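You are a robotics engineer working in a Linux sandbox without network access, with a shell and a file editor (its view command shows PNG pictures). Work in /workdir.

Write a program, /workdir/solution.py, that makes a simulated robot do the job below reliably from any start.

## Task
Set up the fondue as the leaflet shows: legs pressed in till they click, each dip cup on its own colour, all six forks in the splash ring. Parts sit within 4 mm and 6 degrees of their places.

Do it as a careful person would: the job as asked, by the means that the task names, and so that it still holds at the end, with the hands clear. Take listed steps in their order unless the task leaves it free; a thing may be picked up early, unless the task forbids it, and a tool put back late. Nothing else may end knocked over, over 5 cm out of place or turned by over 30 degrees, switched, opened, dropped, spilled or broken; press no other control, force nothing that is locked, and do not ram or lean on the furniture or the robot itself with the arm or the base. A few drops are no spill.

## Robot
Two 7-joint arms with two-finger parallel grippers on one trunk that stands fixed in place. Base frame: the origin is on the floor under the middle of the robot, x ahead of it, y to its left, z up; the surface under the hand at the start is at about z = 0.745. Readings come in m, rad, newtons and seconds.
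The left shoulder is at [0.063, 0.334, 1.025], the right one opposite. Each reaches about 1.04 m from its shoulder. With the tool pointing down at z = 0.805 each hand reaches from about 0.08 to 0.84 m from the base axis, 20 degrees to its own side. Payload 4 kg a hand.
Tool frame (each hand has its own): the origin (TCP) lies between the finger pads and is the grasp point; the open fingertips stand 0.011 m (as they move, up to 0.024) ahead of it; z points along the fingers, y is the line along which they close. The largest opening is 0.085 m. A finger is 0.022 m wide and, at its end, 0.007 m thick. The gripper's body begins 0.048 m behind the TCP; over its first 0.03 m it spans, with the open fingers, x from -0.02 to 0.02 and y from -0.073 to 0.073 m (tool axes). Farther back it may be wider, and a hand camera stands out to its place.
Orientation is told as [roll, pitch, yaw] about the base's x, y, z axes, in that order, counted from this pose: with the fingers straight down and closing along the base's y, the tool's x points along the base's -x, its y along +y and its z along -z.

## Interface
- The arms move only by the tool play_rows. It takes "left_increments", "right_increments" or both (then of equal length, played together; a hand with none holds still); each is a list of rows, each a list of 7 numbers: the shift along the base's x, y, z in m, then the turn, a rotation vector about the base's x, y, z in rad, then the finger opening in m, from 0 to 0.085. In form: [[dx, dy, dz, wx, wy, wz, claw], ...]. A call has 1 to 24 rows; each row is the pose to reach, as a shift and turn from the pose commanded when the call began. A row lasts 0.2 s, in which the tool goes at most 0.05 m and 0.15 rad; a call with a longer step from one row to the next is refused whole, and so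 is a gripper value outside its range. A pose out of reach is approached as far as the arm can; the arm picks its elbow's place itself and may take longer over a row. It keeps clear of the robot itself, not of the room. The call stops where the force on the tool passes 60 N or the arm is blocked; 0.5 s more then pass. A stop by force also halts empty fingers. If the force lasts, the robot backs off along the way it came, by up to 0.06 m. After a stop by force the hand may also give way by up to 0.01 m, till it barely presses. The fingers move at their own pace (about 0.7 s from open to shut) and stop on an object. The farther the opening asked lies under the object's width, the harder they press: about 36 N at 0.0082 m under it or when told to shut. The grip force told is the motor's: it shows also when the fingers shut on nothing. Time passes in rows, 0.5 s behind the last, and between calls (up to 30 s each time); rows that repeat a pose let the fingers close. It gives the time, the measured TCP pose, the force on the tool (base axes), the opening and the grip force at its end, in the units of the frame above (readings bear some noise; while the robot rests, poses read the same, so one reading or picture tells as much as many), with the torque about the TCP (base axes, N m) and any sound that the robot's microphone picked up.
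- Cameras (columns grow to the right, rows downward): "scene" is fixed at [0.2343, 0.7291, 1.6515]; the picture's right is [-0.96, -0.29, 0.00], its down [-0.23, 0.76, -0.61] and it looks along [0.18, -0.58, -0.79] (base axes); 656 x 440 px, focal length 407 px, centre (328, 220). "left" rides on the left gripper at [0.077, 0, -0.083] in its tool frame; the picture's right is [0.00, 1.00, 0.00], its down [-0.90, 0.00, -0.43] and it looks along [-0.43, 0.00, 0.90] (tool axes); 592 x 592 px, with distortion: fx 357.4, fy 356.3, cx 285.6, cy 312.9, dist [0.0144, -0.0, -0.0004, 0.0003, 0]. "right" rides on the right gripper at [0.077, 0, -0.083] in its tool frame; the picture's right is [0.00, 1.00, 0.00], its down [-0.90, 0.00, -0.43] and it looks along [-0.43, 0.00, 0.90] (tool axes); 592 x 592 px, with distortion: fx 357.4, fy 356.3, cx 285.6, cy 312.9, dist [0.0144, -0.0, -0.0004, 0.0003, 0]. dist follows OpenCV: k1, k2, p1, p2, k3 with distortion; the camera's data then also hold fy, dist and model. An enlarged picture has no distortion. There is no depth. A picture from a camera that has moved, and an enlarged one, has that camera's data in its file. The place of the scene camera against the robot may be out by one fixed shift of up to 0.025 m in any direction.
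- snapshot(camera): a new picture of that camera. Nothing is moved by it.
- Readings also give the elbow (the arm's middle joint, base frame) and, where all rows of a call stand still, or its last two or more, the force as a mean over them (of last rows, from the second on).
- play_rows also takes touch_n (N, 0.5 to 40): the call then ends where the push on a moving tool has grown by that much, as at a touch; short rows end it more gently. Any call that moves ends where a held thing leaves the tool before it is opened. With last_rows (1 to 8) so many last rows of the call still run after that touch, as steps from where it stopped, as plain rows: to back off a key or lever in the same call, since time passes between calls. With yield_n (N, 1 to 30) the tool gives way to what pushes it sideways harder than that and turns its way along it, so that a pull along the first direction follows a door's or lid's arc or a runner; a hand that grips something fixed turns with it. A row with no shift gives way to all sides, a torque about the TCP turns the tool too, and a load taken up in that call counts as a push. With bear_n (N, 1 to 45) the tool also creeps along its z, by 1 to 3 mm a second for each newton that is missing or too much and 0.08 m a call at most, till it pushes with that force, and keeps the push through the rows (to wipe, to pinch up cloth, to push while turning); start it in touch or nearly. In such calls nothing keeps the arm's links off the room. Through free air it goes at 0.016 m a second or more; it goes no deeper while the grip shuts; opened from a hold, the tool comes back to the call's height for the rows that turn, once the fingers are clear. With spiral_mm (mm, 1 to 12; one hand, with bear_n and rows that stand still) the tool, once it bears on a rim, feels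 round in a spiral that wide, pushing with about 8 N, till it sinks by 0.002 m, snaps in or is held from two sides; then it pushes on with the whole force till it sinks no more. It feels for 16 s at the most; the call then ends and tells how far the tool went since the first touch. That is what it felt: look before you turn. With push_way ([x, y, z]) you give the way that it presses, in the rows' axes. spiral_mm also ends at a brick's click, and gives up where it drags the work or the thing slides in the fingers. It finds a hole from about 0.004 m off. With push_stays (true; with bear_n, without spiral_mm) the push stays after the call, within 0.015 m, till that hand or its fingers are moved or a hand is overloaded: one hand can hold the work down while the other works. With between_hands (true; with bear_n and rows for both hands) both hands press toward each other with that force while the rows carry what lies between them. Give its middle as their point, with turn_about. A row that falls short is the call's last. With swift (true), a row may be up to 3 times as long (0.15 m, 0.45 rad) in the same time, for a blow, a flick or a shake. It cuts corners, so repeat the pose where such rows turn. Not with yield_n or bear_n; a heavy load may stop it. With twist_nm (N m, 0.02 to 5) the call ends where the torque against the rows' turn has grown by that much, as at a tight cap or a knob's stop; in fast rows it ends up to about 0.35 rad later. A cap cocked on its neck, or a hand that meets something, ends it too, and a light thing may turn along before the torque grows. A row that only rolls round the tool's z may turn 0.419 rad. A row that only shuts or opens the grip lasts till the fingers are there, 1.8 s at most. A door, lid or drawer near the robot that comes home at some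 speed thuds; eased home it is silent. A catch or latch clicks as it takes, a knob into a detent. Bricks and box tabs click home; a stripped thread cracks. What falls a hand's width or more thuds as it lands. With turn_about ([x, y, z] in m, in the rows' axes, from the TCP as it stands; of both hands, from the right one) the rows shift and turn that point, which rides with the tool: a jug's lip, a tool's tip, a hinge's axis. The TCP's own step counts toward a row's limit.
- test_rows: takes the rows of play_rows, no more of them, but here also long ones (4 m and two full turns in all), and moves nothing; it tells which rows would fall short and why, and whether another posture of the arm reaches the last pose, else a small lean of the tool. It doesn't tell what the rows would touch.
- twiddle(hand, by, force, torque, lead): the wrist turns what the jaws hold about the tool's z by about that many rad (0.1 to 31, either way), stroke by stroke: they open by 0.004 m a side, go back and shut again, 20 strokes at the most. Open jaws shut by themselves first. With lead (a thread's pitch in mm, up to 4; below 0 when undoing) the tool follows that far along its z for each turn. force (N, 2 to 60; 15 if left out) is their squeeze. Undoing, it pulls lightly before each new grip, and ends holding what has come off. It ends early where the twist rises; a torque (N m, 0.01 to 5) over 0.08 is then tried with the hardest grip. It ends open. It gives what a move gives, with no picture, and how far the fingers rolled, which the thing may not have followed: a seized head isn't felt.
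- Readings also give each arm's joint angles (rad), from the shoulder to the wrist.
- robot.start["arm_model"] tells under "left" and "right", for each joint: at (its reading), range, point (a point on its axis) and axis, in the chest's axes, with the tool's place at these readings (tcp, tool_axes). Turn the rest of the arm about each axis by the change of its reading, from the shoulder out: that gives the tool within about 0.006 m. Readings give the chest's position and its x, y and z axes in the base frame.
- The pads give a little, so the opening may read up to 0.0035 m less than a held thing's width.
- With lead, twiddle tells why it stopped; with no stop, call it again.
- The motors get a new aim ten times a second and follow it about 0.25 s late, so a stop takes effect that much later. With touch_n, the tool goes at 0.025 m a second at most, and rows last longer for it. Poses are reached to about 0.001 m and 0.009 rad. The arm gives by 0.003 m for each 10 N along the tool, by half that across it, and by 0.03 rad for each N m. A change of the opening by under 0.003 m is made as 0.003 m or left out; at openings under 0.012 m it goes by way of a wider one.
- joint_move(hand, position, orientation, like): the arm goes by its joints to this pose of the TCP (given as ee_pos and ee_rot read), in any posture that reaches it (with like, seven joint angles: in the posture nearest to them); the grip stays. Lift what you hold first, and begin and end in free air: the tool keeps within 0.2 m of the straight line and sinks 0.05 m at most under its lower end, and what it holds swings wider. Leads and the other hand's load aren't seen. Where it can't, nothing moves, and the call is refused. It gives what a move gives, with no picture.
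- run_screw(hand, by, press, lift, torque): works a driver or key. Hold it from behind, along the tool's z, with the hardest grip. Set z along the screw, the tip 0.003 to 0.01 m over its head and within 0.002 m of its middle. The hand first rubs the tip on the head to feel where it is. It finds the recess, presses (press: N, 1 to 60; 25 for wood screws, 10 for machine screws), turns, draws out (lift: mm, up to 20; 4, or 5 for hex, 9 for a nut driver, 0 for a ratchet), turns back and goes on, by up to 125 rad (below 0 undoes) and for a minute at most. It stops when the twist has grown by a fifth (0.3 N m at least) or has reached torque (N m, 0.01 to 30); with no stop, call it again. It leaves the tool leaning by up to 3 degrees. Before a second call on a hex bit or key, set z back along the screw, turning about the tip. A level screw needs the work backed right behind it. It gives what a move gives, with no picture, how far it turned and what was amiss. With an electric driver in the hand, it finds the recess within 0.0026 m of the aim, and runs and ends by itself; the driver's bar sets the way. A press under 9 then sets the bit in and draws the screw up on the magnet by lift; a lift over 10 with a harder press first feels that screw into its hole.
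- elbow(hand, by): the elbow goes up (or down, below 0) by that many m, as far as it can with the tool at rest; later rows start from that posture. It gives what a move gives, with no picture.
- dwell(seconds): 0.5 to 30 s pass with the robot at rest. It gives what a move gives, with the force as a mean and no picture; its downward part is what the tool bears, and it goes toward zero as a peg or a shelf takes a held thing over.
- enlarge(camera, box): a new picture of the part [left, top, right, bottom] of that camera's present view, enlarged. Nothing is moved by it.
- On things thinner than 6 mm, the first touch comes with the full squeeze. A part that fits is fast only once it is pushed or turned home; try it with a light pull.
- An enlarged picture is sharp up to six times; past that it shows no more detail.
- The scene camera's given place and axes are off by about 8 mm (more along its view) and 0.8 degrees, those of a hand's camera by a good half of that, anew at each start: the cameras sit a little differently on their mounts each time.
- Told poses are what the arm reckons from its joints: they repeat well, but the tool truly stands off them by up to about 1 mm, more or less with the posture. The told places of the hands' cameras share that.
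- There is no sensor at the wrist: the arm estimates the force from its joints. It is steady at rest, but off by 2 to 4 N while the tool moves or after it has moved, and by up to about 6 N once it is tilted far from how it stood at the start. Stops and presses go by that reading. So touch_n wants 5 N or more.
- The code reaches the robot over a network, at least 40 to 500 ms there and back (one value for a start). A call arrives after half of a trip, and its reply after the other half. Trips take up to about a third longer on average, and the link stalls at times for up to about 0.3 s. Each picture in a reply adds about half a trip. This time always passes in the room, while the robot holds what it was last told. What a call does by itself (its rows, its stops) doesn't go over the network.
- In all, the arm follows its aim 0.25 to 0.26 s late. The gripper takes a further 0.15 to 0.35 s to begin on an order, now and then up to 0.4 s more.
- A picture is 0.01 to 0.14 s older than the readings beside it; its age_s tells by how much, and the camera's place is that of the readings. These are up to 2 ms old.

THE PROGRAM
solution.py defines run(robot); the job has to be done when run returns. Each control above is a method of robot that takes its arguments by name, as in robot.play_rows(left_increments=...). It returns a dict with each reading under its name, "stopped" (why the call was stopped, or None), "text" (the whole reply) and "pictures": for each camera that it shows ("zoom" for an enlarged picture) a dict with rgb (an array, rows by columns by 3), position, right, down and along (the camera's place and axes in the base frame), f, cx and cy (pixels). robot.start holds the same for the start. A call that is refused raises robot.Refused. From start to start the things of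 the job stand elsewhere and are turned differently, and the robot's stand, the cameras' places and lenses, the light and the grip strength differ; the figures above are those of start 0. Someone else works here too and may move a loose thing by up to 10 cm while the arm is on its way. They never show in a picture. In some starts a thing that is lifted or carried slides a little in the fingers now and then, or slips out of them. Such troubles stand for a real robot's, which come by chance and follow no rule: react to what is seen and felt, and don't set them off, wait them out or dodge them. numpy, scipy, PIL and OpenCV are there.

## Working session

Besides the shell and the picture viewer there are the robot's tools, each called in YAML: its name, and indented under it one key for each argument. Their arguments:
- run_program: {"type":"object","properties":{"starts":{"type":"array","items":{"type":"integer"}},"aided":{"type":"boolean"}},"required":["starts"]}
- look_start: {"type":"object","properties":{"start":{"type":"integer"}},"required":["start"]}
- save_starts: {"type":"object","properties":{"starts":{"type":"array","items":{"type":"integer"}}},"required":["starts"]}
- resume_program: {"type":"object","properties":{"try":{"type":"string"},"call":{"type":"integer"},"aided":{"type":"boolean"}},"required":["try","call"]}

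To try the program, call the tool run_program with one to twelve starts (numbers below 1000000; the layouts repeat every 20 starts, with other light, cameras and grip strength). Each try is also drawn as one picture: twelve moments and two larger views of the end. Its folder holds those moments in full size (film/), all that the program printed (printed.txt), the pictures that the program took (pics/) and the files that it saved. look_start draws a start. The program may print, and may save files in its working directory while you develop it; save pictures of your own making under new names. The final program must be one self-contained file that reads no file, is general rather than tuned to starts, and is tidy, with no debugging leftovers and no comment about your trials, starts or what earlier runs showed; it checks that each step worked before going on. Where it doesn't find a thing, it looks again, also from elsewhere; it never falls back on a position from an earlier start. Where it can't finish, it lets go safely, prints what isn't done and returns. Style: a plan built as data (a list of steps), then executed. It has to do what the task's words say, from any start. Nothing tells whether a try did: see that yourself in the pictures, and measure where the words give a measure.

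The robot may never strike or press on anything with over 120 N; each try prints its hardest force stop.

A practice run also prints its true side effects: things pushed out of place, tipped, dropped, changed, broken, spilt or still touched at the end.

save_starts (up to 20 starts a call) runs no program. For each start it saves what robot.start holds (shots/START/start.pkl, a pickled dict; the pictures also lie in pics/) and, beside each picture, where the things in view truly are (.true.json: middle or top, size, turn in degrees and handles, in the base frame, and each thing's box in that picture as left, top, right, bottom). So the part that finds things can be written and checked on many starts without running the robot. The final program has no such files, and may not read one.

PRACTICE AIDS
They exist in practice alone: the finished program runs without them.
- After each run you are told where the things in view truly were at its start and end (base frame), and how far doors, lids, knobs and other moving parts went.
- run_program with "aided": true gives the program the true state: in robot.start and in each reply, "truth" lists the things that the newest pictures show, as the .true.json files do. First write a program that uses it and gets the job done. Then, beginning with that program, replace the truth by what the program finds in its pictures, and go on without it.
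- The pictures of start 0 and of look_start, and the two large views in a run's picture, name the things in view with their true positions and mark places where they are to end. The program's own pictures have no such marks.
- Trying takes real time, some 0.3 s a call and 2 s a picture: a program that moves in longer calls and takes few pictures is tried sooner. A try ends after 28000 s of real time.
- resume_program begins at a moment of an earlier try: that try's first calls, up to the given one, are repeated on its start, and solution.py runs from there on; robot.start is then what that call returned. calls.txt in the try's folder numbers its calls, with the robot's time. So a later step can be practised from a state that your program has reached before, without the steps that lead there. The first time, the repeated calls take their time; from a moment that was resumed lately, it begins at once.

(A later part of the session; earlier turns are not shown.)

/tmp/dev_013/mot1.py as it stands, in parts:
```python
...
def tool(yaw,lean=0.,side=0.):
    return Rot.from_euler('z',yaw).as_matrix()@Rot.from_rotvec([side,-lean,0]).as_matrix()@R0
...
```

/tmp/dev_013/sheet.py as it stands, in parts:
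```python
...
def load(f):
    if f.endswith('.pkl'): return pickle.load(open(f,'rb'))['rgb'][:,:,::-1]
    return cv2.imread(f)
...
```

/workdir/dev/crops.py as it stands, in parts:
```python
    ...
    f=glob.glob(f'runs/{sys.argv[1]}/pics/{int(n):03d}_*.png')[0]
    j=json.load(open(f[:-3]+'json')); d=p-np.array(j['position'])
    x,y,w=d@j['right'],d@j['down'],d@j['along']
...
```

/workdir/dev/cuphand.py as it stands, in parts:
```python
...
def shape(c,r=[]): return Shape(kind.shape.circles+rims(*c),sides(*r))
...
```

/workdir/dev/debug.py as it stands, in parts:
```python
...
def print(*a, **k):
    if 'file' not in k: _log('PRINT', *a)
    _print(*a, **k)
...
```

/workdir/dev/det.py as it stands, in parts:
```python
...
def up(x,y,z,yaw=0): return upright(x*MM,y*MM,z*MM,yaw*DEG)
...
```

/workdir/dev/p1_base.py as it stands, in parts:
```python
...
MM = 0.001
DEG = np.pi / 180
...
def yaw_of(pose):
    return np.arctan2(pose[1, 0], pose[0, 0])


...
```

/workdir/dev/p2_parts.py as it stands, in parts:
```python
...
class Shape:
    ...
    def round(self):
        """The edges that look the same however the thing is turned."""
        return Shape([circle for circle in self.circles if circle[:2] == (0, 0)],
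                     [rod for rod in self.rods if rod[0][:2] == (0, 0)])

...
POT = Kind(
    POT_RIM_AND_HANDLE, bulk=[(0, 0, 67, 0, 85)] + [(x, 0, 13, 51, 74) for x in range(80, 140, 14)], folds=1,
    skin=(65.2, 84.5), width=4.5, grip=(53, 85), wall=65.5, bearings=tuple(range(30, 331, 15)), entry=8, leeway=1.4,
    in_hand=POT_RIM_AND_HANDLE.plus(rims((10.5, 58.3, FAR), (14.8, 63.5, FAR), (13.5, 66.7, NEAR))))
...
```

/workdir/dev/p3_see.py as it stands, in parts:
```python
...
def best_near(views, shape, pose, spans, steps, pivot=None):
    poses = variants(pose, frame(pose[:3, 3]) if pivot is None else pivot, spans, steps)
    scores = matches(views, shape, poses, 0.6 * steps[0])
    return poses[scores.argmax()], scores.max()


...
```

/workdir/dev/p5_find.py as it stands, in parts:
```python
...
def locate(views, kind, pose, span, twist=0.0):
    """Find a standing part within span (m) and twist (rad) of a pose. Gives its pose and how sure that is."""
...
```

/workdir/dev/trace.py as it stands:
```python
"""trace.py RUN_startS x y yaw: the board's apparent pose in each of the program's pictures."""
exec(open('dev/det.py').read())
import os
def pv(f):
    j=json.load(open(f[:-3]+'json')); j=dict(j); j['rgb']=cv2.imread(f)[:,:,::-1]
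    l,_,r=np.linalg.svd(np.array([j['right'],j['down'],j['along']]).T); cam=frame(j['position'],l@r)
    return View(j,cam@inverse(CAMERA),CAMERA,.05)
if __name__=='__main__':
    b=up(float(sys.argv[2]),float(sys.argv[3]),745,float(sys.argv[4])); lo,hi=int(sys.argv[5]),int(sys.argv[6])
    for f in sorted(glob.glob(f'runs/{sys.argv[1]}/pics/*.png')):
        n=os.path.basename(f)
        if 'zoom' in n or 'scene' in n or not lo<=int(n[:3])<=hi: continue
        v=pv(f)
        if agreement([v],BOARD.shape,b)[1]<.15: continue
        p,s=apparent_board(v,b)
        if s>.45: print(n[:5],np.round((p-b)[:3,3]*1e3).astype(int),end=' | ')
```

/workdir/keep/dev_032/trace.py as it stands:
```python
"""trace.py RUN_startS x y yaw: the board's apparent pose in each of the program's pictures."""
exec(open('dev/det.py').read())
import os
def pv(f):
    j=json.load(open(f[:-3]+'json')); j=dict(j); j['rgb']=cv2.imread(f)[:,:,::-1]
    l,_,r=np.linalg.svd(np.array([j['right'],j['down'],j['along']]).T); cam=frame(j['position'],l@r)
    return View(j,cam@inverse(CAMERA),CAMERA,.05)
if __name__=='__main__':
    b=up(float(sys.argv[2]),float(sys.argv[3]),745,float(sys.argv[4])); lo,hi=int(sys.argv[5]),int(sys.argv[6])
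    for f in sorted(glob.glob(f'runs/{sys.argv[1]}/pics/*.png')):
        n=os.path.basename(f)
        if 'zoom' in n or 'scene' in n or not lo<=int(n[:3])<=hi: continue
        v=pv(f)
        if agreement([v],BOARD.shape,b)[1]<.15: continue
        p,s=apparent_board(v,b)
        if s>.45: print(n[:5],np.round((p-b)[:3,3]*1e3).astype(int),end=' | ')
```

run_program:
  starts: [96,97,98,99,100,101,102,103,104,105,106,107]

```text
start 96: the program ran to its end; ended at 862 s after 413 calls; force stops 0; side effects: none; picture: runs/035_start96/film.png
truly, at the start (base frame, m): fondue board middle [0.41, 0.13, 0.755], turned -90.0 degrees; burner cup middle [0.257, 0.238, 0.762], turned -76.0 degrees; flame regulator middle [0.259, 0.345, 0.756], turned 81.0 degrees; pot ring middle [0.366, 0.537, 0.751], turned 78.0 degrees; fondue pot middle [0.36, -0.199, 0.787], turned 85.0 degrees; splash ring middle [0.606, 0.532, 0.756], turned -72.0 degrees; fondue fork middle [0.486, -0.099, 0.842], turned -97.0 degrees; fondue fork middle [0.48, -0.143, 0.842], turned -97.0 degrees; fondue fork middle [0.475, -0.188, 0.842], turned -97.0 degrees; fondue fork middle [0.536, -0.105, 0.842], turned -97.0 degrees; fondue fork middle [0.53, -0.15, 0.842], turned -97.0 degrees; fondue fork middle [0.524, -0.194, 0.842], turned -97.0 degrees; green dip cup middle [0.621, 0.029, 0.765], turned 24.0 degrees; yellow dip cup middle [0.558, 0.179, 0.765], turned -83.0 degrees; blue dip cup middle [0.636, 0.172, 0.765], turned -98.0 degrees; white dip cup middle [0.632, -0.159, 0.765], turned 0.0 degrees
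truly, at the end (base frame, m): fondue board middle [0.41, 0.13, 0.755], turned -90.0 degrees; burner cup middle [0.41, 0.13, 0.77], turned -76.0 degrees; pot ring middle [0.404, 0.141, 0.827], turned 30.0 degrees; fondue pot middle [0.423, 0.092, 0.869], turned -70.0 degrees; splash ring middle [0.41, 0.129, 0.916], turned -90.0 degrees; fondue fork middle [0.409, 0.176, 0.928], turned -102.0 degrees; fondue fork middle [0.45, 0.106, 0.928], turned -127.0 degrees; fondue fork middle [0.371, 0.106, 0.928], turned -67.0 degrees; fondue fork middle [0.371, 0.152, 0.928], turned -156.0 degrees; fondue fork middle [0.41, 0.084, 0.928], turned 8.0 degrees; green dip cup middle [0.36, 0.252, 0.773], turned -9.0 degrees; yellow dip cup middle [0.36, 0.008, 0.773], turned -68.0 degrees; blue dip cup middle [0.46, 0.251, 0.773], turned -83.0 degrees; white dip cup middle [0.46, 0.007, 0.773], turned -15.0 degrees; stand leg middle [0.372, 0.196, 0.793], turned -137.0 degrees; fork stand middle [0.505, -0.146, 0.791], turned -97.0 degrees
green dip cup: the part is not where it was
splash ring: the part has slipped out of the fingers
The fondue is set up.

start 97: the program ran to its end; ended at 829 s after 379 calls; force stops 0; side effects: none; picture: runs/035_start97/film.png
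truly, at the start (base frame, m): fondue board middle [0.441, 0.035, 0.755], turned -88.0 degrees; burner cup middle [0.275, 0.187, 0.762], turned -5.0 degrees; flame regulator middle [0.658, 0.365, 0.756], turned 161.0 degrees; pot ring middle [0.331, 0.414, 0.751], turned -177.0 degrees; fondue pot middle [0.333, -0.286, 0.787], turned -70.0 degrees; splash ring middle [0.514, 0.5, 0.756], turned 76.0 degrees; fondue fork middle [0.483, -0.212, 0.842], turned -74.0 degrees; fondue fork middle [0.495, -0.255, 0.842], turned -74.0 degrees; fondue fork middle [0.507, -0.298, 0.842], turned -74.0 degrees; fondue fork middle [0.531, -0.198, 0.842], turned -74.0 degrees; fondue fork middle [0.543, -0.242, 0.842], turned -74.0 degrees; fondue fork middle [0.555, -0.285, 0.842], turned -74.0 degrees; green dip cup middle [0.633, -0.185, 0.765], turned -92.0 degrees; yellow dip cup middle [0.267, 0.015, 0.765], turned -28.0 degrees; blue dip cup middle [0.625, -0.108, 0.765], turned 18.0 degrees; white dip cup middle [0.632, 0.055, 0.765], turned 154.0 degrees
truly, at the end (base frame, m): fondue board middle [0.441, 0.035, 0.755], turned -88.0 degrees; pot ring middle [0.435, 0.024, 0.827], turned 152.0 degrees; fondue pot middle [0.456, -0.001, 0.869], turned -67.0 degrees; splash ring middle [0.442, 0.035, 0.916], turned 32.0 degrees; fondue fork middle [0.48, 0.059, 0.928], turned -57.0 degrees; fondue fork middle [0.443, -0.011, 0.928], turned 33.0 degrees; fondue fork middle [0.44, 0.08, 0.928], turned -28.0 degrees; fondue fork middle [0.402, 0.01, 0.928], turned -64.0 degrees; fondue fork middle [0.482, 0.014, 0.928], turned 15.0 degrees; fondue fork middle [0.401, 0.057, 0.928], turned 3.0 degrees; green dip cup middle [0.387, 0.155, 0.773], turned 1.0 degrees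; yellow dip cup middle [0.396, -0.09, 0.773], turned -25.0 degrees; blue dip cup middle [0.486, 0.159, 0.773], turned 51.0 degrees; white dip cup middle [0.496, -0.085, 0.773], turned 111.0 degrees; stand leg middle [0.4, 0.099, 0.793], turned -117.0 degrees; stand leg middle [0.406, -0.033, 0.793], turned -162.0 degrees
flame regulator: the part has slipped out of the fingers
The fondue is set up.

start 98: the program ran to its end; ended at 754 s after 383 calls; force stops 0; side effects: none; picture: runs/035_start98/film.png
truly, at the start (base frame, m): fondue board middle [0.388, -0.041, 0.755], turned -95.0 degrees; burner cup middle [0.296, 0.188, 0.762], turned 126.0 degrees; flame regulator middle [0.393, 0.237, 0.756], turned -139.0 degrees; pot ring middle [0.406, 0.454, 0.751], turned 71.0 degrees; fondue pot middle [0.309, -0.464, 0.787], turned -76.0 degrees; splash ring middle [0.677, 0.391, 0.756], turned -94.0 degrees; fondue fork middle [0.462, -0.251, 0.842], turned -94.0 degrees; fondue fork middle [0.459, -0.296, 0.842], turned -94.0 degrees; fondue fork middle [0.456, -0.341, 0.842], turned -94.0 degrees; fondue fork middle [0.512, -0.255, 0.842], turned -94.0 degrees; fondue fork middle [0.509, -0.3, 0.842], turned -94.0 degrees; fondue fork middle [0.506, -0.345, 0.842], turned -94.0 degrees; green dip cup middle [0.55, -0.041, 0.765], turned -110.0 degrees; yellow dip cup middle [0.646, 0.271, 0.765], turned 80.0 degrees; blue dip cup middle [0.587, 0.092, 0.765], turned -48.0 degrees; white dip cup middle [0.64, -0.228, 0.765], turned 63.0 degrees
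truly, at the end (base frame, m): fondue board middle [0.388, -0.041, 0.755], turned -95.0 degrees; burner cup middle [0.387, -0.041, 0.77], turned 107.0 degrees; pot ring middle [0.401, -0.043, 0.827], turned -95.0 degrees; fondue pot middle [0.399, -0.081, 0.869], turned -75.0 degrees; splash ring middle [0.389, -0.041, 0.916], turned -154.0 degrees; fondue fork middle [0.427, -0.067, 0.928], turned -39.0 degrees; fondue fork middle [0.43, -0.021, 0.928], turned 7.0 degrees; fondue fork middle [0.385, -0.088, 0.928], turned 22.0 degrees; fondue fork middle [0.347, -0.061, 0.928], turned -98.0 degrees; fondue fork middle [0.351, -0.016, 0.928], turned -20.0 degrees; green dip cup middle [0.349, 0.085, 0.773], turned -100.0 degrees; yellow dip cup middle [0.328, -0.158, 0.773], turned 90.0 degrees; blue dip cup middle [0.448, 0.076, 0.773], turned -54.0 degrees; white dip cup middle [0.428, -0.168, 0.773], turned 58.0 degrees; stand leg middle [0.464, -0.048, 0.793], turned -113.0 degrees; stand leg middle [0.356, 0.028, 0.793], turned -113.0 degrees
pot ring: the part has slipped out of the fingers
The fondue is set up.

start 99: the program ran to its end; ended at 685 s after 369 calls; force stops 0; side effects: none; picture: runs/035_start99/film.png
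truly, at the start (base frame, m): fondue board middle [0.432, 0.118, 0.755], turned -90.0 degrees; burner cup middle [0.303, 0.383, 0.762], turned 82.0 degrees; flame regulator middle [0.637, 0.508, 0.756], turned 83.0 degrees; pot ring middle [0.35, 0.58, 0.751], turned 93.0 degrees; fondue pot middle [0.363, -0.238, 0.787], turned -87.0 degrees; splash ring middle [0.518, 0.527, 0.756], turned 178.0 degrees; fondue fork middle [0.537, -0.15, 0.842], turned -99.0 degrees; fondue fork middle [0.531, -0.194, 0.842], turned -99.0 degrees; fondue fork middle [0.524, -0.239, 0.842], turned -99.0 degrees; fondue fork middle [0.587, -0.157, 0.842], turned -99.0 degrees; fondue fork middle [0.58, -0.202, 0.842], turned -99.0 degrees; fondue fork middle [0.573, -0.246, 0.842], turned -99.0 degrees; green dip cup middle [0.626, -0.015, 0.765], turned 79.0 degrees; yellow dip cup middle [0.629, 0.188, 0.765], turned 18.0 degrees; blue dip cup middle [0.483, 0.394, 0.765], turned 50.0 degrees; white dip cup middle [0.682, -0.104, 0.765], turned 171.0 degrees
truly, at the end (base frame, m): fondue board middle [0.432, 0.118, 0.755], turned -90.0 degrees; burner cup middle [0.433, 0.117, 0.77], turned 52.0 degrees; pot ring middle [0.426, 0.129, 0.827], turned 30.0 degrees; fondue pot middle [0.445, 0.08, 0.869], turned -70.0 degrees; splash ring middle [0.432, 0.119, 0.916], turned 150.0 degrees; fondue fork middle [0.392, 0.096, 0.928], turned -113.0 degrees; fondue fork middle [0.472, 0.095, 0.928], turned -68.0 degrees; fondue fork middle [0.432, 0.073, 0.928], turned 6.0 degrees; green dip cup middle [0.381, 0.239, 0.773], turned 94.0 degrees; yellow dip cup middle [0.383, -0.005, 0.773], turned 33.0 degrees; blue dip cup middle [0.481, 0.24, 0.773], turned 36.0 degrees; white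 dip cup middle [0.483, -0.004, 0.773], turned -174.0 degrees; stand leg middle [0.394, 0.184, 0.793], turned -111.0 degrees; fork stand middle [0.555, -0.198, 0.791], turned -99.0 degrees
The fondue is set up.

start 100: the program ran to its end; ended at 620 s after 358 calls; force stops 0; side effects: none; picture: runs/035_start100/film.png
truly, at the start (base frame, m): fondue board middle [0.397, 0.009, 0.755], turned -93.0 degrees; burner cup middle [0.266, 0.283, 0.762], turned -99.0 degrees; flame regulator middle [0.391, 0.236, 0.756], turned 18.0 degrees; pot ring middle [0.327, 0.408, 0.751], turned 1.0 degrees; fondue pot middle [0.338, -0.243, 0.787], turned 1.0 degrees; splash ring middle [0.582, 0.489, 0.756], turned 43.0 degrees; fondue fork middle [0.523, -0.234, 0.842], turned -83.0 degrees; fondue fork middle [0.528, -0.279, 0.842], turned -83.0 degrees; fondue fork middle [0.533, -0.323, 0.842], turned -83.0 degrees; fondue fork middle [0.572, -0.228, 0.842], turned -83.0 degrees; fondue fork middle [0.578, -0.273, 0.842], turned -83.0 degrees; fondue fork middle [0.583, -0.318, 0.842], turned -83.0 degrees; green dip cup middle [0.594, -0.032, 0.765], turned -90.0 degrees; yellow dip cup middle [0.583, 0.052, 0.765], turned -106.0 degrees; blue dip cup middle [0.579, 0.153, 0.765], turned -67.0 degrees; white dip cup middle [0.557, -0.136, 0.765], turned 106.0 degrees
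truly, at the end (base frame, m): fondue board middle [0.397, 0.009, 0.755], turned -93.0 degrees; burner cup middle [0.397, 0.009, 0.77], turned -132.0 degrees; pot ring middle [0.41, 0.007, 0.827], turned -93.0 degrees; fondue pot middle [0.409, -0.03, 0.869], turned -74.0 degrees; splash ring middle [0.398, 0.009, 0.916], turned -33.0 degrees; fondue fork middle [0.436, -0.016, 0.928], turned -27.0 degrees; fondue fork middle [0.356, -0.011, 0.928], turned -101.0 degrees; fondue fork middle [0.395, -0.037, 0.928], turned 33.0 degrees; green dip cup middle [0.353, 0.134, 0.773], turned -78.0 degrees; yellow dip cup middle [0.341, -0.111, 0.773], turned -124.0 degrees; blue dip cup middle [0.454, 0.128, 0.773], turned -70.0 degrees; white dip cup middle [0.441, -0.116, 0.773], turned 162.0 degrees; stand leg middle [0.356, -0.055, 0.793], turned -134.0 degrees; stand leg middle [0.363, 0.077, 0.793], turned -118.0 degrees; fork stand middle [0.552, -0.276, 0.791], turned -83.0 degrees
The fondue is set up.

start 101: the program ran to its end; ended at 662 s after 373 calls; force stops 0; side effects: none; picture: runs/035_start101/film.png
truly, at the start (base frame, m): fondue board middle [0.378, 0.148, 0.755], turned -92.0 degrees; burner cup middle [0.25, 0.394, 0.762], turned -174.0 degrees; flame regulator middle [0.376, 0.392, 0.756], turned -8.0 degrees; pot ring middle [0.355, 0.604, 0.751], turned 110.0 degrees; fondue pot middle [0.354, -0.185, 0.787], turned -108.0 degrees; splash ring middle [0.597, 0.547, 0.756], turned -2.0 degrees; fondue fork middle [0.492, -0.146, 0.842], turned -88.0 degrees; fondue fork middle [0.493, -0.191, 0.842], turned -88.0 degrees; fondue fork middle [0.495, -0.236, 0.842], turned -88.0 degrees; fondue fork middle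 [0.542, -0.145, 0.842], turned -88.0 degrees; fondue fork middle [0.543, -0.189, 0.842], turned -88.0 degrees; fondue fork middle [0.545, -0.234, 0.842], turned -88.0 degrees; green dip cup middle [0.617, 0.167, 0.765], turned 35.0 degrees; yellow dip cup middle [0.638, 0.074, 0.765], turned 0.0 degrees; blue dip cup middle [0.474, 0.4, 0.765], turned 82.0 degrees; white dip cup middle [0.541, 0.046, 0.765], turned -77.0 degrees
truly, at the end (base frame, m): fondue board middle [0.378, 0.148, 0.755], turned -91.0 degrees; burner cup middle [0.378, 0.148, 0.77], turned 34.0 degrees; pot ring middle [0.371, 0.159, 0.827], turned 29.0 degrees; fondue pot middle [0.39, 0.11, 0.869], turned -72.0 degrees; splash ring middle [0.377, 0.148, 0.916], turned -32.0 degrees; fondue fork middle [0.379, 0.193, 0.928], turned 0.0 degrees; fondue fork middle [0.418, 0.169, 0.928], turned -45.0 degrees; fondue fork middle [0.337, 0.126, 0.928], turned -119.0 degrees; fondue fork middle [0.339, 0.172, 0.928], turned -15.0 degrees; fondue fork middle [0.416, 0.123, 0.928], turned -60.0 degrees; fondue fork middle [0.376, 0.102, 0.928], turned 30.0 degrees; green dip cup middle [0.331, 0.271, 0.773], turned 49.0 degrees; yellow dip cup middle [0.325, 0.027, 0.773], turned -77.0 degrees; blue dip cup middle [0.431, 0.268, 0.773], turned 66.0 degrees; white dip cup middle [0.424, 0.025, 0.773], turned -79.0 degrees; stand leg middle [0.454, 0.146, 0.793], turned -103.0 degrees
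pot: the fingers met something on the way down
The fondue is set up.

start 102: the program ran to its end; ended at 706 s after 423 calls; force stops 0; side effects: none; picture: runs/035_start102/film.png
truly, at the start (base frame, m): fondue board middle [0.481, 0.089, 0.755], turned -90.0 degrees; burner cup middle [0.349, 0.319, 0.762], turned 26.0 degrees; flame regulator middle [0.462, 0.344, 0.756], turned -93.0 degrees; pot ring middle [0.43, 0.468, 0.751], turned 177.0 degrees; fondue pot middle [0.397, -0.257, 0.787], turned -72.0 degrees; splash ring middle [0.665, 0.473, 0.756], turned 21.0 degrees; fondue fork middle [0.551, -0.165, 0.842], turned -88.0 degrees; fondue fork middle [0.553, -0.21, 0.842], turned -88.0 degrees; fondue fork middle [0.555, -0.255, 0.842], turned -88.0 degrees; fondue fork middle [0.601, -0.163, 0.842], turned -88.0 degrees; fondue fork middle [0.603, -0.208, 0.842], turned -88.0 degrees; fondue fork middle [0.604, -0.253, 0.842], turned -88.0 degrees; green dip cup middle [0.658, -0.02, 0.765], turned 151.0 degrees; yellow dip cup middle [0.671, 0.095, 0.765], turned 71.0 degrees; blue dip cup middle [0.651, 0.183, 0.765], turned -123.0 degrees; white dip cup middle [0.68, -0.151, 0.765], turned -153.0 degrees
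truly, at the end (base frame, m): fondue board middle [0.481, 0.089, 0.755], turned -90.0 degrees; burner cup middle [0.482, 0.089, 0.77], turned -4.0 degrees; pot ring middle [0.475, 0.078, 0.827], turned 150.0 degrees; fondue pot middle [0.495, 0.051, 0.869], turned -69.0 degrees; splash ring middle [0.48, 0.089, 0.916], turned -30.0 degrees; fondue fork middle [0.48, 0.135, 0.928], turned -27.0 degrees; fondue fork middle [0.52, 0.113, 0.928], turned -45.0 degrees; fondue fork middle [0.44, 0.066, 0.928], turned -118.0 degrees; fondue fork middle [0.44, 0.112, 0.928], turned -12.0 degrees; fondue fork middle [0.48, 0.043, 0.928], turned 32.0 degrees; fondue fork middle [0.52, 0.066, 0.928], turned -74.0 degrees; green dip cup middle [0.43, 0.211, 0.773], turned 166.0 degrees; yellow dip cup middle [0.432, -0.033, 0.773], turned 102.0 degrees; blue dip cup middle [0.53, 0.211, 0.773], turned -168.0 degrees; white dip cup middle [0.532, -0.033, 0.773], turned -3.0 degrees; stand leg middle [0.444, 0.023, 0.793], turned -118.0 degrees
splash ring: the part has slipped out of the fingers
splash ring: the part has slipped out of the fingers
The fondue is set up.

start 103: the program ran to its end; ended at 604 s after 363 calls; force stops 0; side effects: none; picture: runs/035_start103/film.png
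truly, at the start (base frame, m): fondue board middle [0.444, 0.078, 0.755], turned -87.0 degrees; burner cup middle [0.324, 0.3, 0.762], turned -92.0 degrees; flame regulator middle [0.418, 0.319, 0.756], turned -163.0 degrees; pot ring middle [0.362, 0.532, 0.751], turned -176.0 degrees; fondue pot middle [0.393, -0.297, 0.787], turned -117.0 degrees; splash ring middle [0.549, 0.447, 0.756], turned 0.0 degrees; fondue fork middle [0.544, -0.183, 0.842], turned -93.0 degrees; fondue fork middle [0.541, -0.228, 0.842], turned -93.0 degrees; fondue fork middle [0.539, -0.273, 0.842], turned -93.0 degrees; fondue fork middle [0.594, -0.186, 0.842], turned -93.0 degrees; fondue fork middle [0.591, -0.231, 0.842], turned -93.0 degrees; fondue fork middle [0.589, -0.276, 0.842], turned -93.0 degrees; green dip cup middle [0.639, 0.025, 0.765], turned 48.0 degrees; yellow dip cup middle [0.654, -0.08, 0.765], turned -59.0 degrees; blue dip cup middle [0.631, 0.183, 0.765], turned -33.0 degrees; white dip cup middle [0.686, -0.257, 0.765], turned -173.0 degrees
truly, at the end (base frame, m): fondue board middle [0.444, 0.078, 0.755], turned -87.0 degrees; burner cup middle [0.443, 0.078, 0.77], turned -134.0 degrees; flame regulator middle [0.445, 0.078, 0.79], turned 153.0 degrees; pot ring middle [0.439, 0.066, 0.827], turned 153.0 degrees; fondue pot middle [0.461, 0.042, 0.869], turned -67.0 degrees; splash ring middle [0.444, 0.077, 0.916], turned -27.0 degrees; fondue fork middle [0.405, 0.053, 0.928], turned -121.0 degrees; fondue fork middle [0.447, 0.031, 0.928], turned -1.0 degrees; fondue fork middle [0.485, 0.056, 0.928], turned -46.0 degrees; green dip cup middle [0.387, 0.196, 0.773], turned 126.0 degrees; yellow dip cup middle [0.402, -0.048, 0.773], turned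 -96.0 degrees; blue dip cup middle [0.487, 0.202, 0.773], turned -29.0 degrees; white dip cup middle [0.501, -0.042, 0.773], turned -5.0 degrees; stand leg middle [0.52, 0.082, 0.793], turned -111.0 degrees; stand leg middle [0.403, 0.141, 0.793], turned -112.0 degrees; fork stand middle [0.566, -0.23, 0.791], turned -93.0 degrees
The fondue is set up.

start 104: the program ran to its end; ended at 760 s after 354 calls; force stops 0; side effects: none; picture: runs/035_start104/film.png
truly, at the start (base frame, m): fondue board middle [0.459, 0.1, 0.755], turned -86.0 degrees; burner cup middle [0.354, 0.406, 0.762], turned 37.0 degrees; flame regulator middle [0.451, 0.325, 0.756], turned -122.0 degrees; pot ring middle [0.362, 0.566, 0.751], turned -5.0 degrees; fondue pot middle [0.378, -0.335, 0.787], turned -78.0 degrees; splash ring middle [0.58, 0.478, 0.756], turned 49.0 degrees; fondue fork middle [0.518, -0.181, 0.842], turned -93.0 degrees; fondue fork middle [0.516, -0.225, 0.842], turned -93.0 degrees; fondue fork middle [0.514, -0.27, 0.842], turned -93.0 degrees; fondue fork middle [0.568, -0.183, 0.842], turned -93.0 degrees; fondue fork middle [0.566, -0.228, 0.842], turned -93.0 degrees; fondue fork middle [0.564, -0.273, 0.842], turned -93.0 degrees; green dip cup middle [0.294, 0.059, 0.765], turned 25.0 degrees; yellow dip cup middle [0.615, 0.157, 0.765], turned -88.0 degrees; blue dip cup middle [0.654, -0.064, 0.765], turned -163.0 degrees; white dip cup middle [0.657, -0.227, 0.765], turned -62.0 degrees
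truly, at the end (base frame, m): fondue board middle [0.459, 0.1, 0.755], turned -86.0 degrees; burner cup middle [0.46, 0.099, 0.77], turned -5.0 degrees; pot ring middle [0.472, 0.101, 0.827], turned -86.0 degrees; fondue pot middle [0.476, 0.063, 0.869], turned -66.0 degrees; splash ring middle [0.46, 0.099, 0.916], turned 34.0 degrees; fondue fork middle [0.419, 0.119, 0.928], turned 1.0 degrees; fondue fork middle [0.501, 0.079, 0.928], turned -74.0 degrees; fondue fork middle [0.463, 0.053, 0.928], turned 31.0 degrees; fondue fork middle [0.457, 0.144, 0.928], turned -29.0 degrees; fondue fork middle [0.498, 0.124, 0.928], turned -44.0 degrees; fondue fork middle [0.422, 0.072, 0.928], turned -119.0 degrees; green dip cup middle [0.401, 0.218, 0.773], turned 59.0 degrees; yellow dip cup middle [0.418, -0.025, 0.773], turned -54.0 degrees; blue dip cup middle [0.501, 0.225, 0.773], turned -160.0 degrees; white dip cup middle [0.519, -0.019, 0.773], turned 107.0 degrees; stand leg middle [0.535, 0.105, 0.793], turned -120.0 degrees
The fondue is set up.

start 105: the program ran to its end; ended at 699 s after 351 calls; force stops 0; side effects: none; picture: runs/035_start105/film.png
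truly, at the start (base frame, m): fondue board middle [0.397, 0.142, 0.755], turned -85.0 degrees; burner cup middle [0.262, 0.421, 0.762], turned -7.0 degrees; flame regulator middle [0.363, 0.364, 0.756], turned -22.0 degrees; pot ring middle [0.346, 0.591, 0.751], turned -127.0 degrees; fondue pot middle [0.339, -0.213, 0.787], turned -78.0 degrees; splash ring middle [0.574, 0.578, 0.756], turned 107.0 degrees; fondue fork middle [0.585, -0.042, 0.842], turned -89.0 degrees; fondue fork middle [0.585, -0.087, 0.842], turned -89.0 degrees; fondue fork middle [0.586, -0.132, 0.842], turned -89.0 degrees; fondue fork middle [0.635, -0.041, 0.842], turned -89.0 degrees; fondue fork middle [0.635, -0.086, 0.842], turned -89.0 degrees; fondue fork middle [0.636, -0.131, 0.842], turned -89.0 degrees; green dip cup middle [0.585, 0.27, 0.765], turned -175.0 degrees; yellow dip cup middle [0.573, 0.15, 0.765], turned -178.0 degrees; blue dip cup middle [0.634, 0.363, 0.765], turned -118.0 degrees; white dip cup middle [0.619, -0.229, 0.765], turned -112.0 degrees
truly, at the end (base frame, m): fondue board middle [0.397, 0.142, 0.755], turned -85.0 degrees; burner cup middle [0.397, 0.141, 0.77], turned -47.0 degrees; flame regulator middle [0.397, 0.142, 0.79], turned -55.0 degrees; pot ring middle [0.392, 0.132, 0.827], turned 155.0 degrees; fondue pot middle [0.414, 0.107, 0.869], turned -65.0 degrees; splash ring middle [0.397, 0.142, 0.916], turned 95.0 degrees; fondue fork middle [0.355, 0.161, 0.928], turned 36.0 degrees; fondue fork middle [0.359, 0.116, 0.928], turned -99.0 degrees; fondue fork middle [0.435, 0.169, 0.928], turned -8.0 degrees; fondue fork middle [0.393, 0.189, 0.928], turned -143.0 degrees; fondue fork middle [0.439, 0.123, 0.928], turned -84.0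 degrees; fondue fork middle [0.401, 0.096, 0.928], turned -39.0 degrees; green dip cup middle [0.337, 0.26, 0.773], turned 175.0 degrees; yellow dip cup middle [0.358, 0.017, 0.773], turned -143.0 degrees; blue dip cup middle [0.436, 0.268, 0.773], turned -144.0 degrees; white dip cup middle [0.458, 0.025, 0.773], turned -77.0 degrees
The fondue is set up.

start 106: the program ran to its end; ended at 681 s after 349 calls; force stops 0; side effects: none; picture: runs/035_start106/film.png
truly, at the start (base frame, m): fondue board middle [0.371, 0.133, 0.755], turned -81.0 degrees; burner cup middle [0.362, 0.406, 0.762], turned 89.0 degrees; flame regulator middle [0.273, 0.475, 0.756], turned 54.0 degrees; pot ring middle [0.424, 0.572, 0.751], turned 84.0 degrees; fondue pot middle [0.339, -0.153, 0.787], turned 5.0 degrees; splash ring middle [0.661, 0.522, 0.756], turned -134.0 degrees; fondue fork middle [0.49, -0.1, 0.842], turned -90.0 degrees; fondue fork middle [0.49, -0.145, 0.842], turned -90.0 degrees; fondue fork middle [0.49, -0.19, 0.842], turned -90.0 degrees; fondue fork middle [0.54, -0.1, 0.842], turned -90.0 degrees; fondue fork middle [0.54, -0.145, 0.842], turned -90.0 degrees; fondue fork middle [0.54, -0.19, 0.842], turned -90.0 degrees; green dip cup middle [0.605, 0.059, 0.765], turned -97.0 degrees; yellow dip cup middle [0.566, 0.144, 0.765], turned -96.0 degrees; blue dip cup middle [0.602, 0.258, 0.765], turned -60.0 degrees; white dip cup middle [0.64, -0.062, 0.765], turned 122.0 degrees
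truly, at the end (base frame, m): fondue board middle [0.371, 0.133, 0.755], turned -81.0 degrees; burner cup middle [0.372, 0.132, 0.77], turned 54.0 degrees; pot ring middle [0.363, 0.142, 0.827], turned 39.0 degrees; fondue pot middle [0.391, 0.097, 0.869], turned -61.0 degrees; splash ring middle [0.371, 0.132, 0.916], turned 159.0 degrees; fondue fork middle [0.363, 0.178, 0.928], turned -21.0 degrees; fondue fork middle [0.407, 0.161, 0.928], turned -51.0 degrees; fondue fork middle [0.335, 0.103, 0.928], turned -110.0 degrees; fondue fork middle [0.327, 0.149, 0.928], turned -21.0 degrees; fondue fork middle [0.378, 0.087, 0.928], turned 10.0 degrees; fondue fork middle [0.413, 0.116, 0.928], turned -90.0 degrees; green dip cup middle [0.302, 0.245, 0.773], turned -58.0 degrees; yellow dip cup middle [0.341, 0.004, 0.773], turned -117.0 degrees; blue dip cup middle [0.401, 0.261, 0.773], turned -66.0 degrees; white dip cup middle [0.441, 0.02, 0.773], turned 167.0 degrees; stand leg middle [0.323, 0.192, 0.793], turned -97.0 degrees
The fondue is set up.

start 107: the program ran to its end; ended at 783 s after 434 calls; force stops 0; side effects: none; picture: runs/035_start107/film.png
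truly, at the start (base frame, m): fondue board middle [0.482, -0.059, 0.755], turned -94.0 degrees; burner cup middle [0.34, 0.162, 0.762], turned 24.0 degrees; flame regulator middle [0.451, 0.165, 0.756], turned -106.0 degrees; pot ring middle [0.369, 0.329, 0.751], turned -21.0 degrees; fondue pot middle [0.371, -0.379, 0.787], turned -92.0 degrees; splash ring middle [0.637, 0.342, 0.756], turned -71.0 degrees; fondue fork middle [0.495, -0.342, 0.842], turned -85.0 degrees; fondue fork middle [0.499, -0.387, 0.842], turned -85.0 degrees; fondue fork middle [0.502, -0.431, 0.842], turned -85.0 degrees; fondue fork middle [0.545, -0.338, 0.842], turned -85.0 degrees; fondue fork middle [0.549, -0.383, 0.842], turned -85.0 degrees; fondue fork middle [0.552, -0.428, 0.842], turned -85.0 degrees; green dip cup middle [0.674, -0.153, 0.765], turned 142.0 degrees; yellow dip cup middle [0.742, 0.178, 0.765], turned 67.0 degrees; blue dip cup middle [0.678, -0.001, 0.765], turned 158.0 degrees; white dip cup middle [0.664, -0.312, 0.765], turned -151.0 degrees
truly, at the end (base frame, m): fondue board middle [0.482, -0.059, 0.755], turned -94.0 degrees; burner cup middle [0.483, -0.06, 0.77], turned 30.0 degrees; flame regulator middle [0.483, -0.06, 0.79], turned -124.0 degrees; pot ring middle [0.495, -0.06, 0.827], turned -94.0 degrees; fondue pot middle [0.495, -0.097, 0.869], turned -73.0 degrees; splash ring middle [0.483, -0.059, 0.916], turned -94.0 degrees; fondue fork middle [0.521, -0.085, 0.928], turned -14.0 degrees; fondue fork middle [0.441, -0.079, 0.928], turned -90.0 degrees; fondue fork middle [0.48, -0.105, 0.928], turned 31.0 degrees; green dip cup middle [0.441, 0.066, 0.773], turned 109.0 degrees; yellow dip cup middle [0.424, -0.178, 0.773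], turned 33.0 degrees; blue dip cup middle [0.54, 0.059, 0.773], turned 142.0 degrees; white dip cup middle [0.525, -0.184, 0.773], turned -139.0 degrees; stand leg middle [0.558, -0.064, 0.793], turned -108.0 degrees; stand leg middle [0.448, 0.009, 0.793], turned -109.0 degrees; fork stand middle [0.523, -0.385, 0.791], turned -86.0 degrees
burner cup: the part has slipped out of the fingers
blue dip cup: the part has slipped out of the fingers
splash ring: the part has slipped out of the fingers
The fondue is set up.
```

```bash
cd /workdir && cat > dev/pairs.py <<'E'
"""pairs.py RUN 'S:x,y ...': the set from the right and from the left hand, out of the last pictures."""
import sys,glob,json,cv2,numpy as np
run,spec=sys.argv[1:3]; ims=[]; N=260
for item in spec.split():
    s,xy=item.split(':'); p=np.array([*map(float,xy.split(',')),0.94])
    for hand in ('left','right'):
        c=[]
        for f in sorted(glob.glob(f'runs/{run}_start{s}/pics/*_{hand}.png'))[-4:]:
            j=json.load(open(f[:-3]+'json')); d=p-np.array(j['position'])
            x,y,w=d@j['right'],d@j['down'],d@j['along']
            if w>0.05:
                u,v=j['cx']+j['f']*x/w,j['cy']+j['f']*y/w; r=j['f']*0.115/w
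                c.append((min(u,592-u,v,400-v)/r,f,u,v,r))
        _,f,u,v,r=max(c); k=N/2/r
        im=cv2.warpAffine(cv2.imread(f),np.array([[-k,0,N/2+k*u],[0,-k,N/2+k*v]]),(N,N),flags=cv2.INTER_CUBIC)
        ims.append(cv2.putText((255*(im/255.)**.7).astype(np.uint8),s+hand[0],(8,24),0,.7,(255,255,255),2))
while len(ims)%6: ims.append(0*ims[0])
cv2.imwrite('/tmp/b.png',np.vstack([np.hstack(ims[i:i+6]) for i in range(0,len(ims),6)]))
E
python3 dev/pairs.py 035 "96:0.41,0.13 98:0.388,-0.041 99:0.432,0.118 100:0.397,0.009 103:0.444,0.078 107:0.482,-0.059"
python3 - <<'E'
import glob,json,numpy as np,cv2
def near(run,p,z,rad):
    out=[]
    for f in sorted(glob.glob(f'runs/{run}/pics/*.json')):
        j=json.load(open(f)); c=np.array(j['position'])
        if 'zoom' not in f and c[2]<z and np.hypot(*(c[:2]-p))<rad: out.append((f.split('/')[-1][:5],np.round(c,2)))
    return out
print(near('035_start101',(0.354,-0.185),1.1,0.16))
E
```

```text
[('154_l', array([ 0.4 , -0.05,  0.92])), ('160_l', array([ 0.4 , -0.05,  0.94])), ('234_l', array([ 0.27, -0.18,  0.98])), ('259_r', array([ 0.25, -0.12,  0.98])), ('320_r', array([ 0.44, -0.07,  1.06])), ('336_r', array([ 0.43, -0.13,  1.06])), ('352_r', array([ 0.43, -0.2 ,  1.07]))]
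```

View /tmp/b.png

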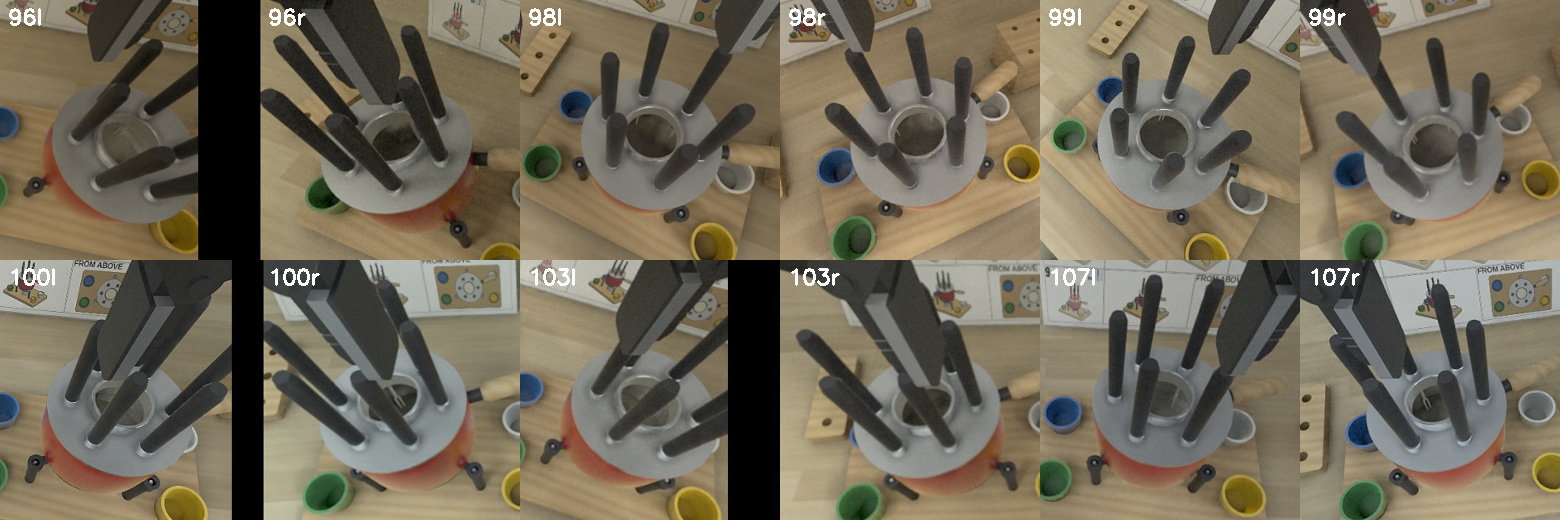

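```bash
cd /workdir && python3 - <<'E'
import glob,cv2,numpy as np
def im(run,n):
    f=glob.glob(f'runs/{run}/pics/{n:03d}_*.png')[0]
    return cv2.putText(cv2.resize((255*(cv2.imread(f)[::-1,::-1]/255.)**.7).astype(np.uint8),(380,380),interpolation=cv2.INTER_AREA),run[-3:]+' '+f.split('/')[-1][:5],(8,370),0,.7,(255,255,255),2)
rows=[[im('035_start101',n) for n in (234,259)]+[im('032_start90',n) for n in (47,80)]]
cv2.imwrite('/tmp/a.png',np.vstack([np.hstack(r) for r in rows]))
E
grep -n "" runs/035_start101/calls.txt | sed -n 196,228p | awk '{printf "%s:%s ", $2,substr($4,1,4)}'; ls runs/035_start101/pics | grep png | awk -F_ '$1>225 && $1<275' | tr '\n' ' '
```

```text
337.8:play 339.1:play 339.4:snap 341.1:play 343.6:join 343.8:snap 346.8:play 347.8:play 349.4:play 353.9:join 354.1:snap 356.4:join 356.6:snap 359.0:join 359.1:snap 361.3:join 361.5:snap 363.7:join 366.8:join 367.0:snap 369.6:join 369.8:snap 372.0:join 372.2:snap 374.5:join 374.7:snap 381.2:play 384.0:join 384.2:snap 388.1:play 389.6:play 391.5:play 392.4:play 231_left.png 234_left.png 240_left.png 242_left.png 244_left.png 246_left.png 249_right.png 251_right.png 253_right.png 256_right.png 259_right.png 267_right.png 274_right.png 
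```

View /tmp/a.png

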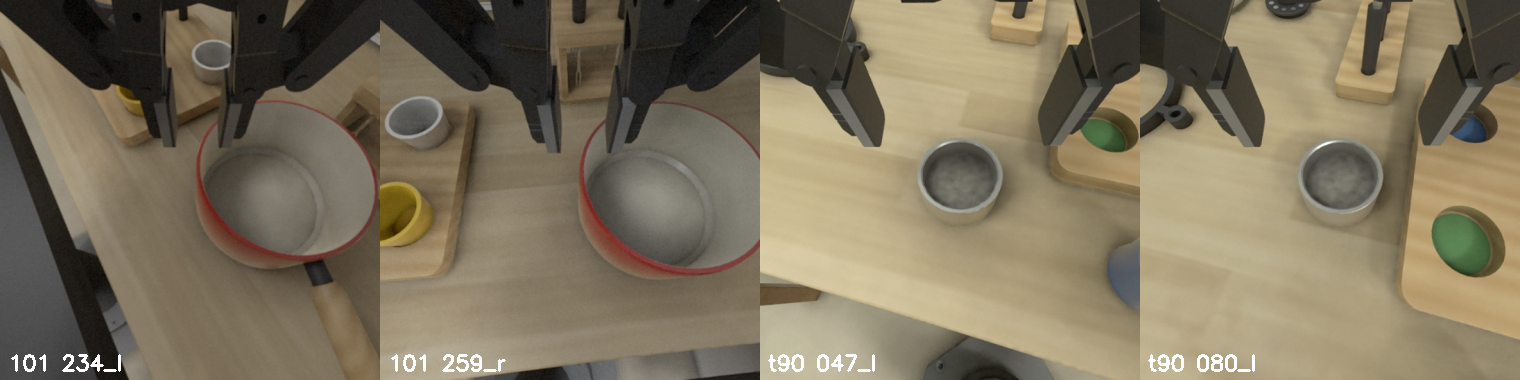

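```bash
cd /workdir && python3 - <<'E'
exec(open('dev/trace.py').read().split("if __name__")[0])
ax=np.array([354,-185])-40*np.array([np.cos(-108*DEG),np.sin(-108*DEG)])
print('true axis at start',ax)
for n in ('234_left','249_right','251_right','259_right'):
    v=pv(f'runs/035_start101/pics/{n}.png')
    g=up(*ax,745,-108)
    p,_=best_near([v],POT.shape.round,g,(.1,.1,0,0,0,0),(.003,.003,1,1,1,1))
    p,s=locate([v],POT,p,4*MM,np.pi)
    print(n,np.round(p[:2,3]*1e3,1),round(yaw_of(p)/DEG),round(s,2),'tcp',np.round(v.tool[:3,3]*1e3), 'tool z',np.round(v.tool[:3,2],2),'y',np.round(v.tool[:3,1],2))
E
ls runs/035_start101; sed -n 200,206p runs/035_start101/calls.txt; head -3 runs/035_start101/calls.txt; cat runs/035_start101/pics/234_left.json | head -c 600
```

```text
true axis at start [ 366.36 -146.96]
234_left [ 362.4 -143.1] -107 0.36 tcp [ 309. -113.  893.] tool z [-0. -0. -1.] y [-0.84  0.55  0.  ]
249_right [ 318. -205.] -108 0.56 tcp [ 297.   37. 1079.] tool z [ 0. -0. -1.] y [-0.2   0.98 -0.  ]
251_right [ 326.7 -161.1] -108 0.33 tcp [ 507.   37. 1059.] tool z [ 0.  0. -1.] y [0.11 0.99 0.  ]
259_right [ 317.2 -201.7] 3 0.5 tcp [ 326. -133.  893.] tool z [ 0. -0. -1.] y [ 0.1  1.  -0. ]
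calls.txt
film
film.png
pics
printed.txt
solution.py
200 343.6 s joint_move
201 343.8 s snapshot
202 346.8 s play_rows
203 347.8 s play_rows
204 349.4 s play_rows
205 353.9 s joint_move
206 354.1 s snapshot
1 1.0 s play_rows
2 3.7 s joint_move
3 4.5 s play_rows
{"position": [0.2675, -0.1769, 0.9764], "right": [-0.8366, 0.5477, 0.0014], "down": [0.4958, 0.7564, 0.4267], "along": [0.2327, 0.3577, -0.9044], "f": 357.4, "cx": 285.6, "cy": 312.9, "fy": 356.3, "dist": [0.0144, -0.0, -0.0004, 0.0003, 0], "model": "radial", "age_s": 0.018}
```

```bash
cd /workdir && md5sum solution.py runs/035_start107/solution.py && grep -nE "open\(|truth|pickle|debug|imwrite|imread|TODO|sleep|\bos\b|\bsys\b" solution.py; echo "--- prints:"; grep -n "print(" solution.py; echo "--- comments:"; grep -nE "#" solution.py | grep -v -- "# ---" | cut -c1-150; python3 -m pyflakes solution.py 2>&1 | head; awk 'length>120' solution.py | wc -l; cat runs/032_start*/printed.txt runs/035_start*/printed.txt | sed 's/^[^:]*: //' | sort | uniq -c
```

```text
0a69c04c6b12582e9ff1c95d9f32c119  solution.py
0a69c04c6b12582e9ff1c95d9f32c119  runs/035_start107/solution.py
1245:    def move_to_open(self, arms, thing, seats, obstacles):
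1677:                move = room.move_to_open(*plan)
--- prints:
721:            yield Footprint(*ends[:, :2].mean(0), bearing, slant * (top - bottom) / 2, 0, radius,
1145:                self.holders.append(Footprint(*thing.pose[:2, 3], np.arctan2(dy, dx), 0.023, 0.023, 0.002, top))
1151:        board = Footprint(*self.board.pose[:2, 3], yaw_of(self.board.pose), 0.148, 0.086, 0.012, TABLE + BOARD_TOP * MM)
1275:        room = self.clearances(points, obstacles + Footprint(0, 0, 0, 0, 0, 0, top=1)).reshape(x.shape)
1718:                print(f"{step.name}: {trouble}")
1739:                    print(f"{step.name}: it has left its seat")
1768:        print("Stopped:", trouble)
1771:    print("Not done: " + ", ".join(undone) if undone else "The fondue is set up.")
--- comments:
140:# Which arc of a circle shows: its middle against the eye's side, and half its length from above and from below.
148:    circles: list = field(default_factory=list)  # x, y, z, radius, the arc that shows
149:    rods: list = field(default_factory=list)     # one end, other end, radius (two if it tapers)
150:    lines: list = field(default_factory=list)    # one end, other end
151:    wall: tuple = None                           # height and radius of a wall that may hide the rods and lines
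205:    bulk: list               # upright cylinders that enclose it: x, y, radius, bottom, top
206:    folds: int = 0           # in how many turns about its axis it looks the same; 0 if round
208:    skin: tuple = (0, 0)     # radius and height of a circle that shows its colour
209:    width: float = 0         # across the grip
210:    grip: tuple = (0, 0)     # the lowest and highest level that the pads cover
211:    wall: float = 0          # radius of the wall that is pinched; 0 if it is taken across its middle
212:    bearings: tuple = tuple(range(0, 360, 15))  # where a finger may stand, in degrees
213:    sway: float = 0          # how far it may tilt sideways between the pads, in rad
214:    level: float = 0         # how high above the table it stands before the job
215:    holder: float = 0        # height of the rack or block that it then stands in
216:    entry: float = 13        # how far it sinks into its seat
217:    leeway: float = 3.5      # how far off its seat it should be left at most
218:    in_hand: Shape = None    # its edges as the hand that holds it sees them, if they differ
219:    all_round: Shape = None  # its edges from any side, should it fall
220:    holds: tuple = ()        # levels at which it can then be taken, each with its width there
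221:    lies_at: float = 90      # its tilt when it lies on its side, in degrees
544:        self.error = np.zeros(3)  # how far the tool stands from where the arm reckons it to be
685:# An obstacle from above: a rectangle that is widened all round by the radius, and the height of its top.
848:# The search for its pose narrows in rounds: slack (mm), poses kept, tries round each.
958:    host: str                 # the part that takes it
959:    level: float              # height of its foot above the table
960:    spots: tuple = ((0, 0),)  # where it may go, in the host's frame
961:    yaw: float = 0.0          # how it is turned against the board
986:    pose: np.ndarray  # of the tool in the part's frame
987:    width: float      # of the part between the pads
988:    opening: float    # of the fingers before and after
1065:REACH_ACROSS = 0.27  # how far past the board's middle a hand stays clear of the other arm
1080:        self.tried = []  # the arms and tool poses with which the present step has been tried
1316:        self.busy = None  # the arm that is away from its rest
1317:        self.move = None  # the move that it makes
1318:        self.load = None  # the part that it holds, with its pose in the tool frame
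1607:        low_enough = (7 if step.clicks else 4) * MM  # a leg first stops on its catch
python3.13: No module named pyflakes
0
     24 The fondue is set up.
      2 the fingers did not close on the part
      1 the fingers met something on the way down
      4 the part does not sit right
     12 the part has slipped out of the fingers
      4 the part is not where it was
```

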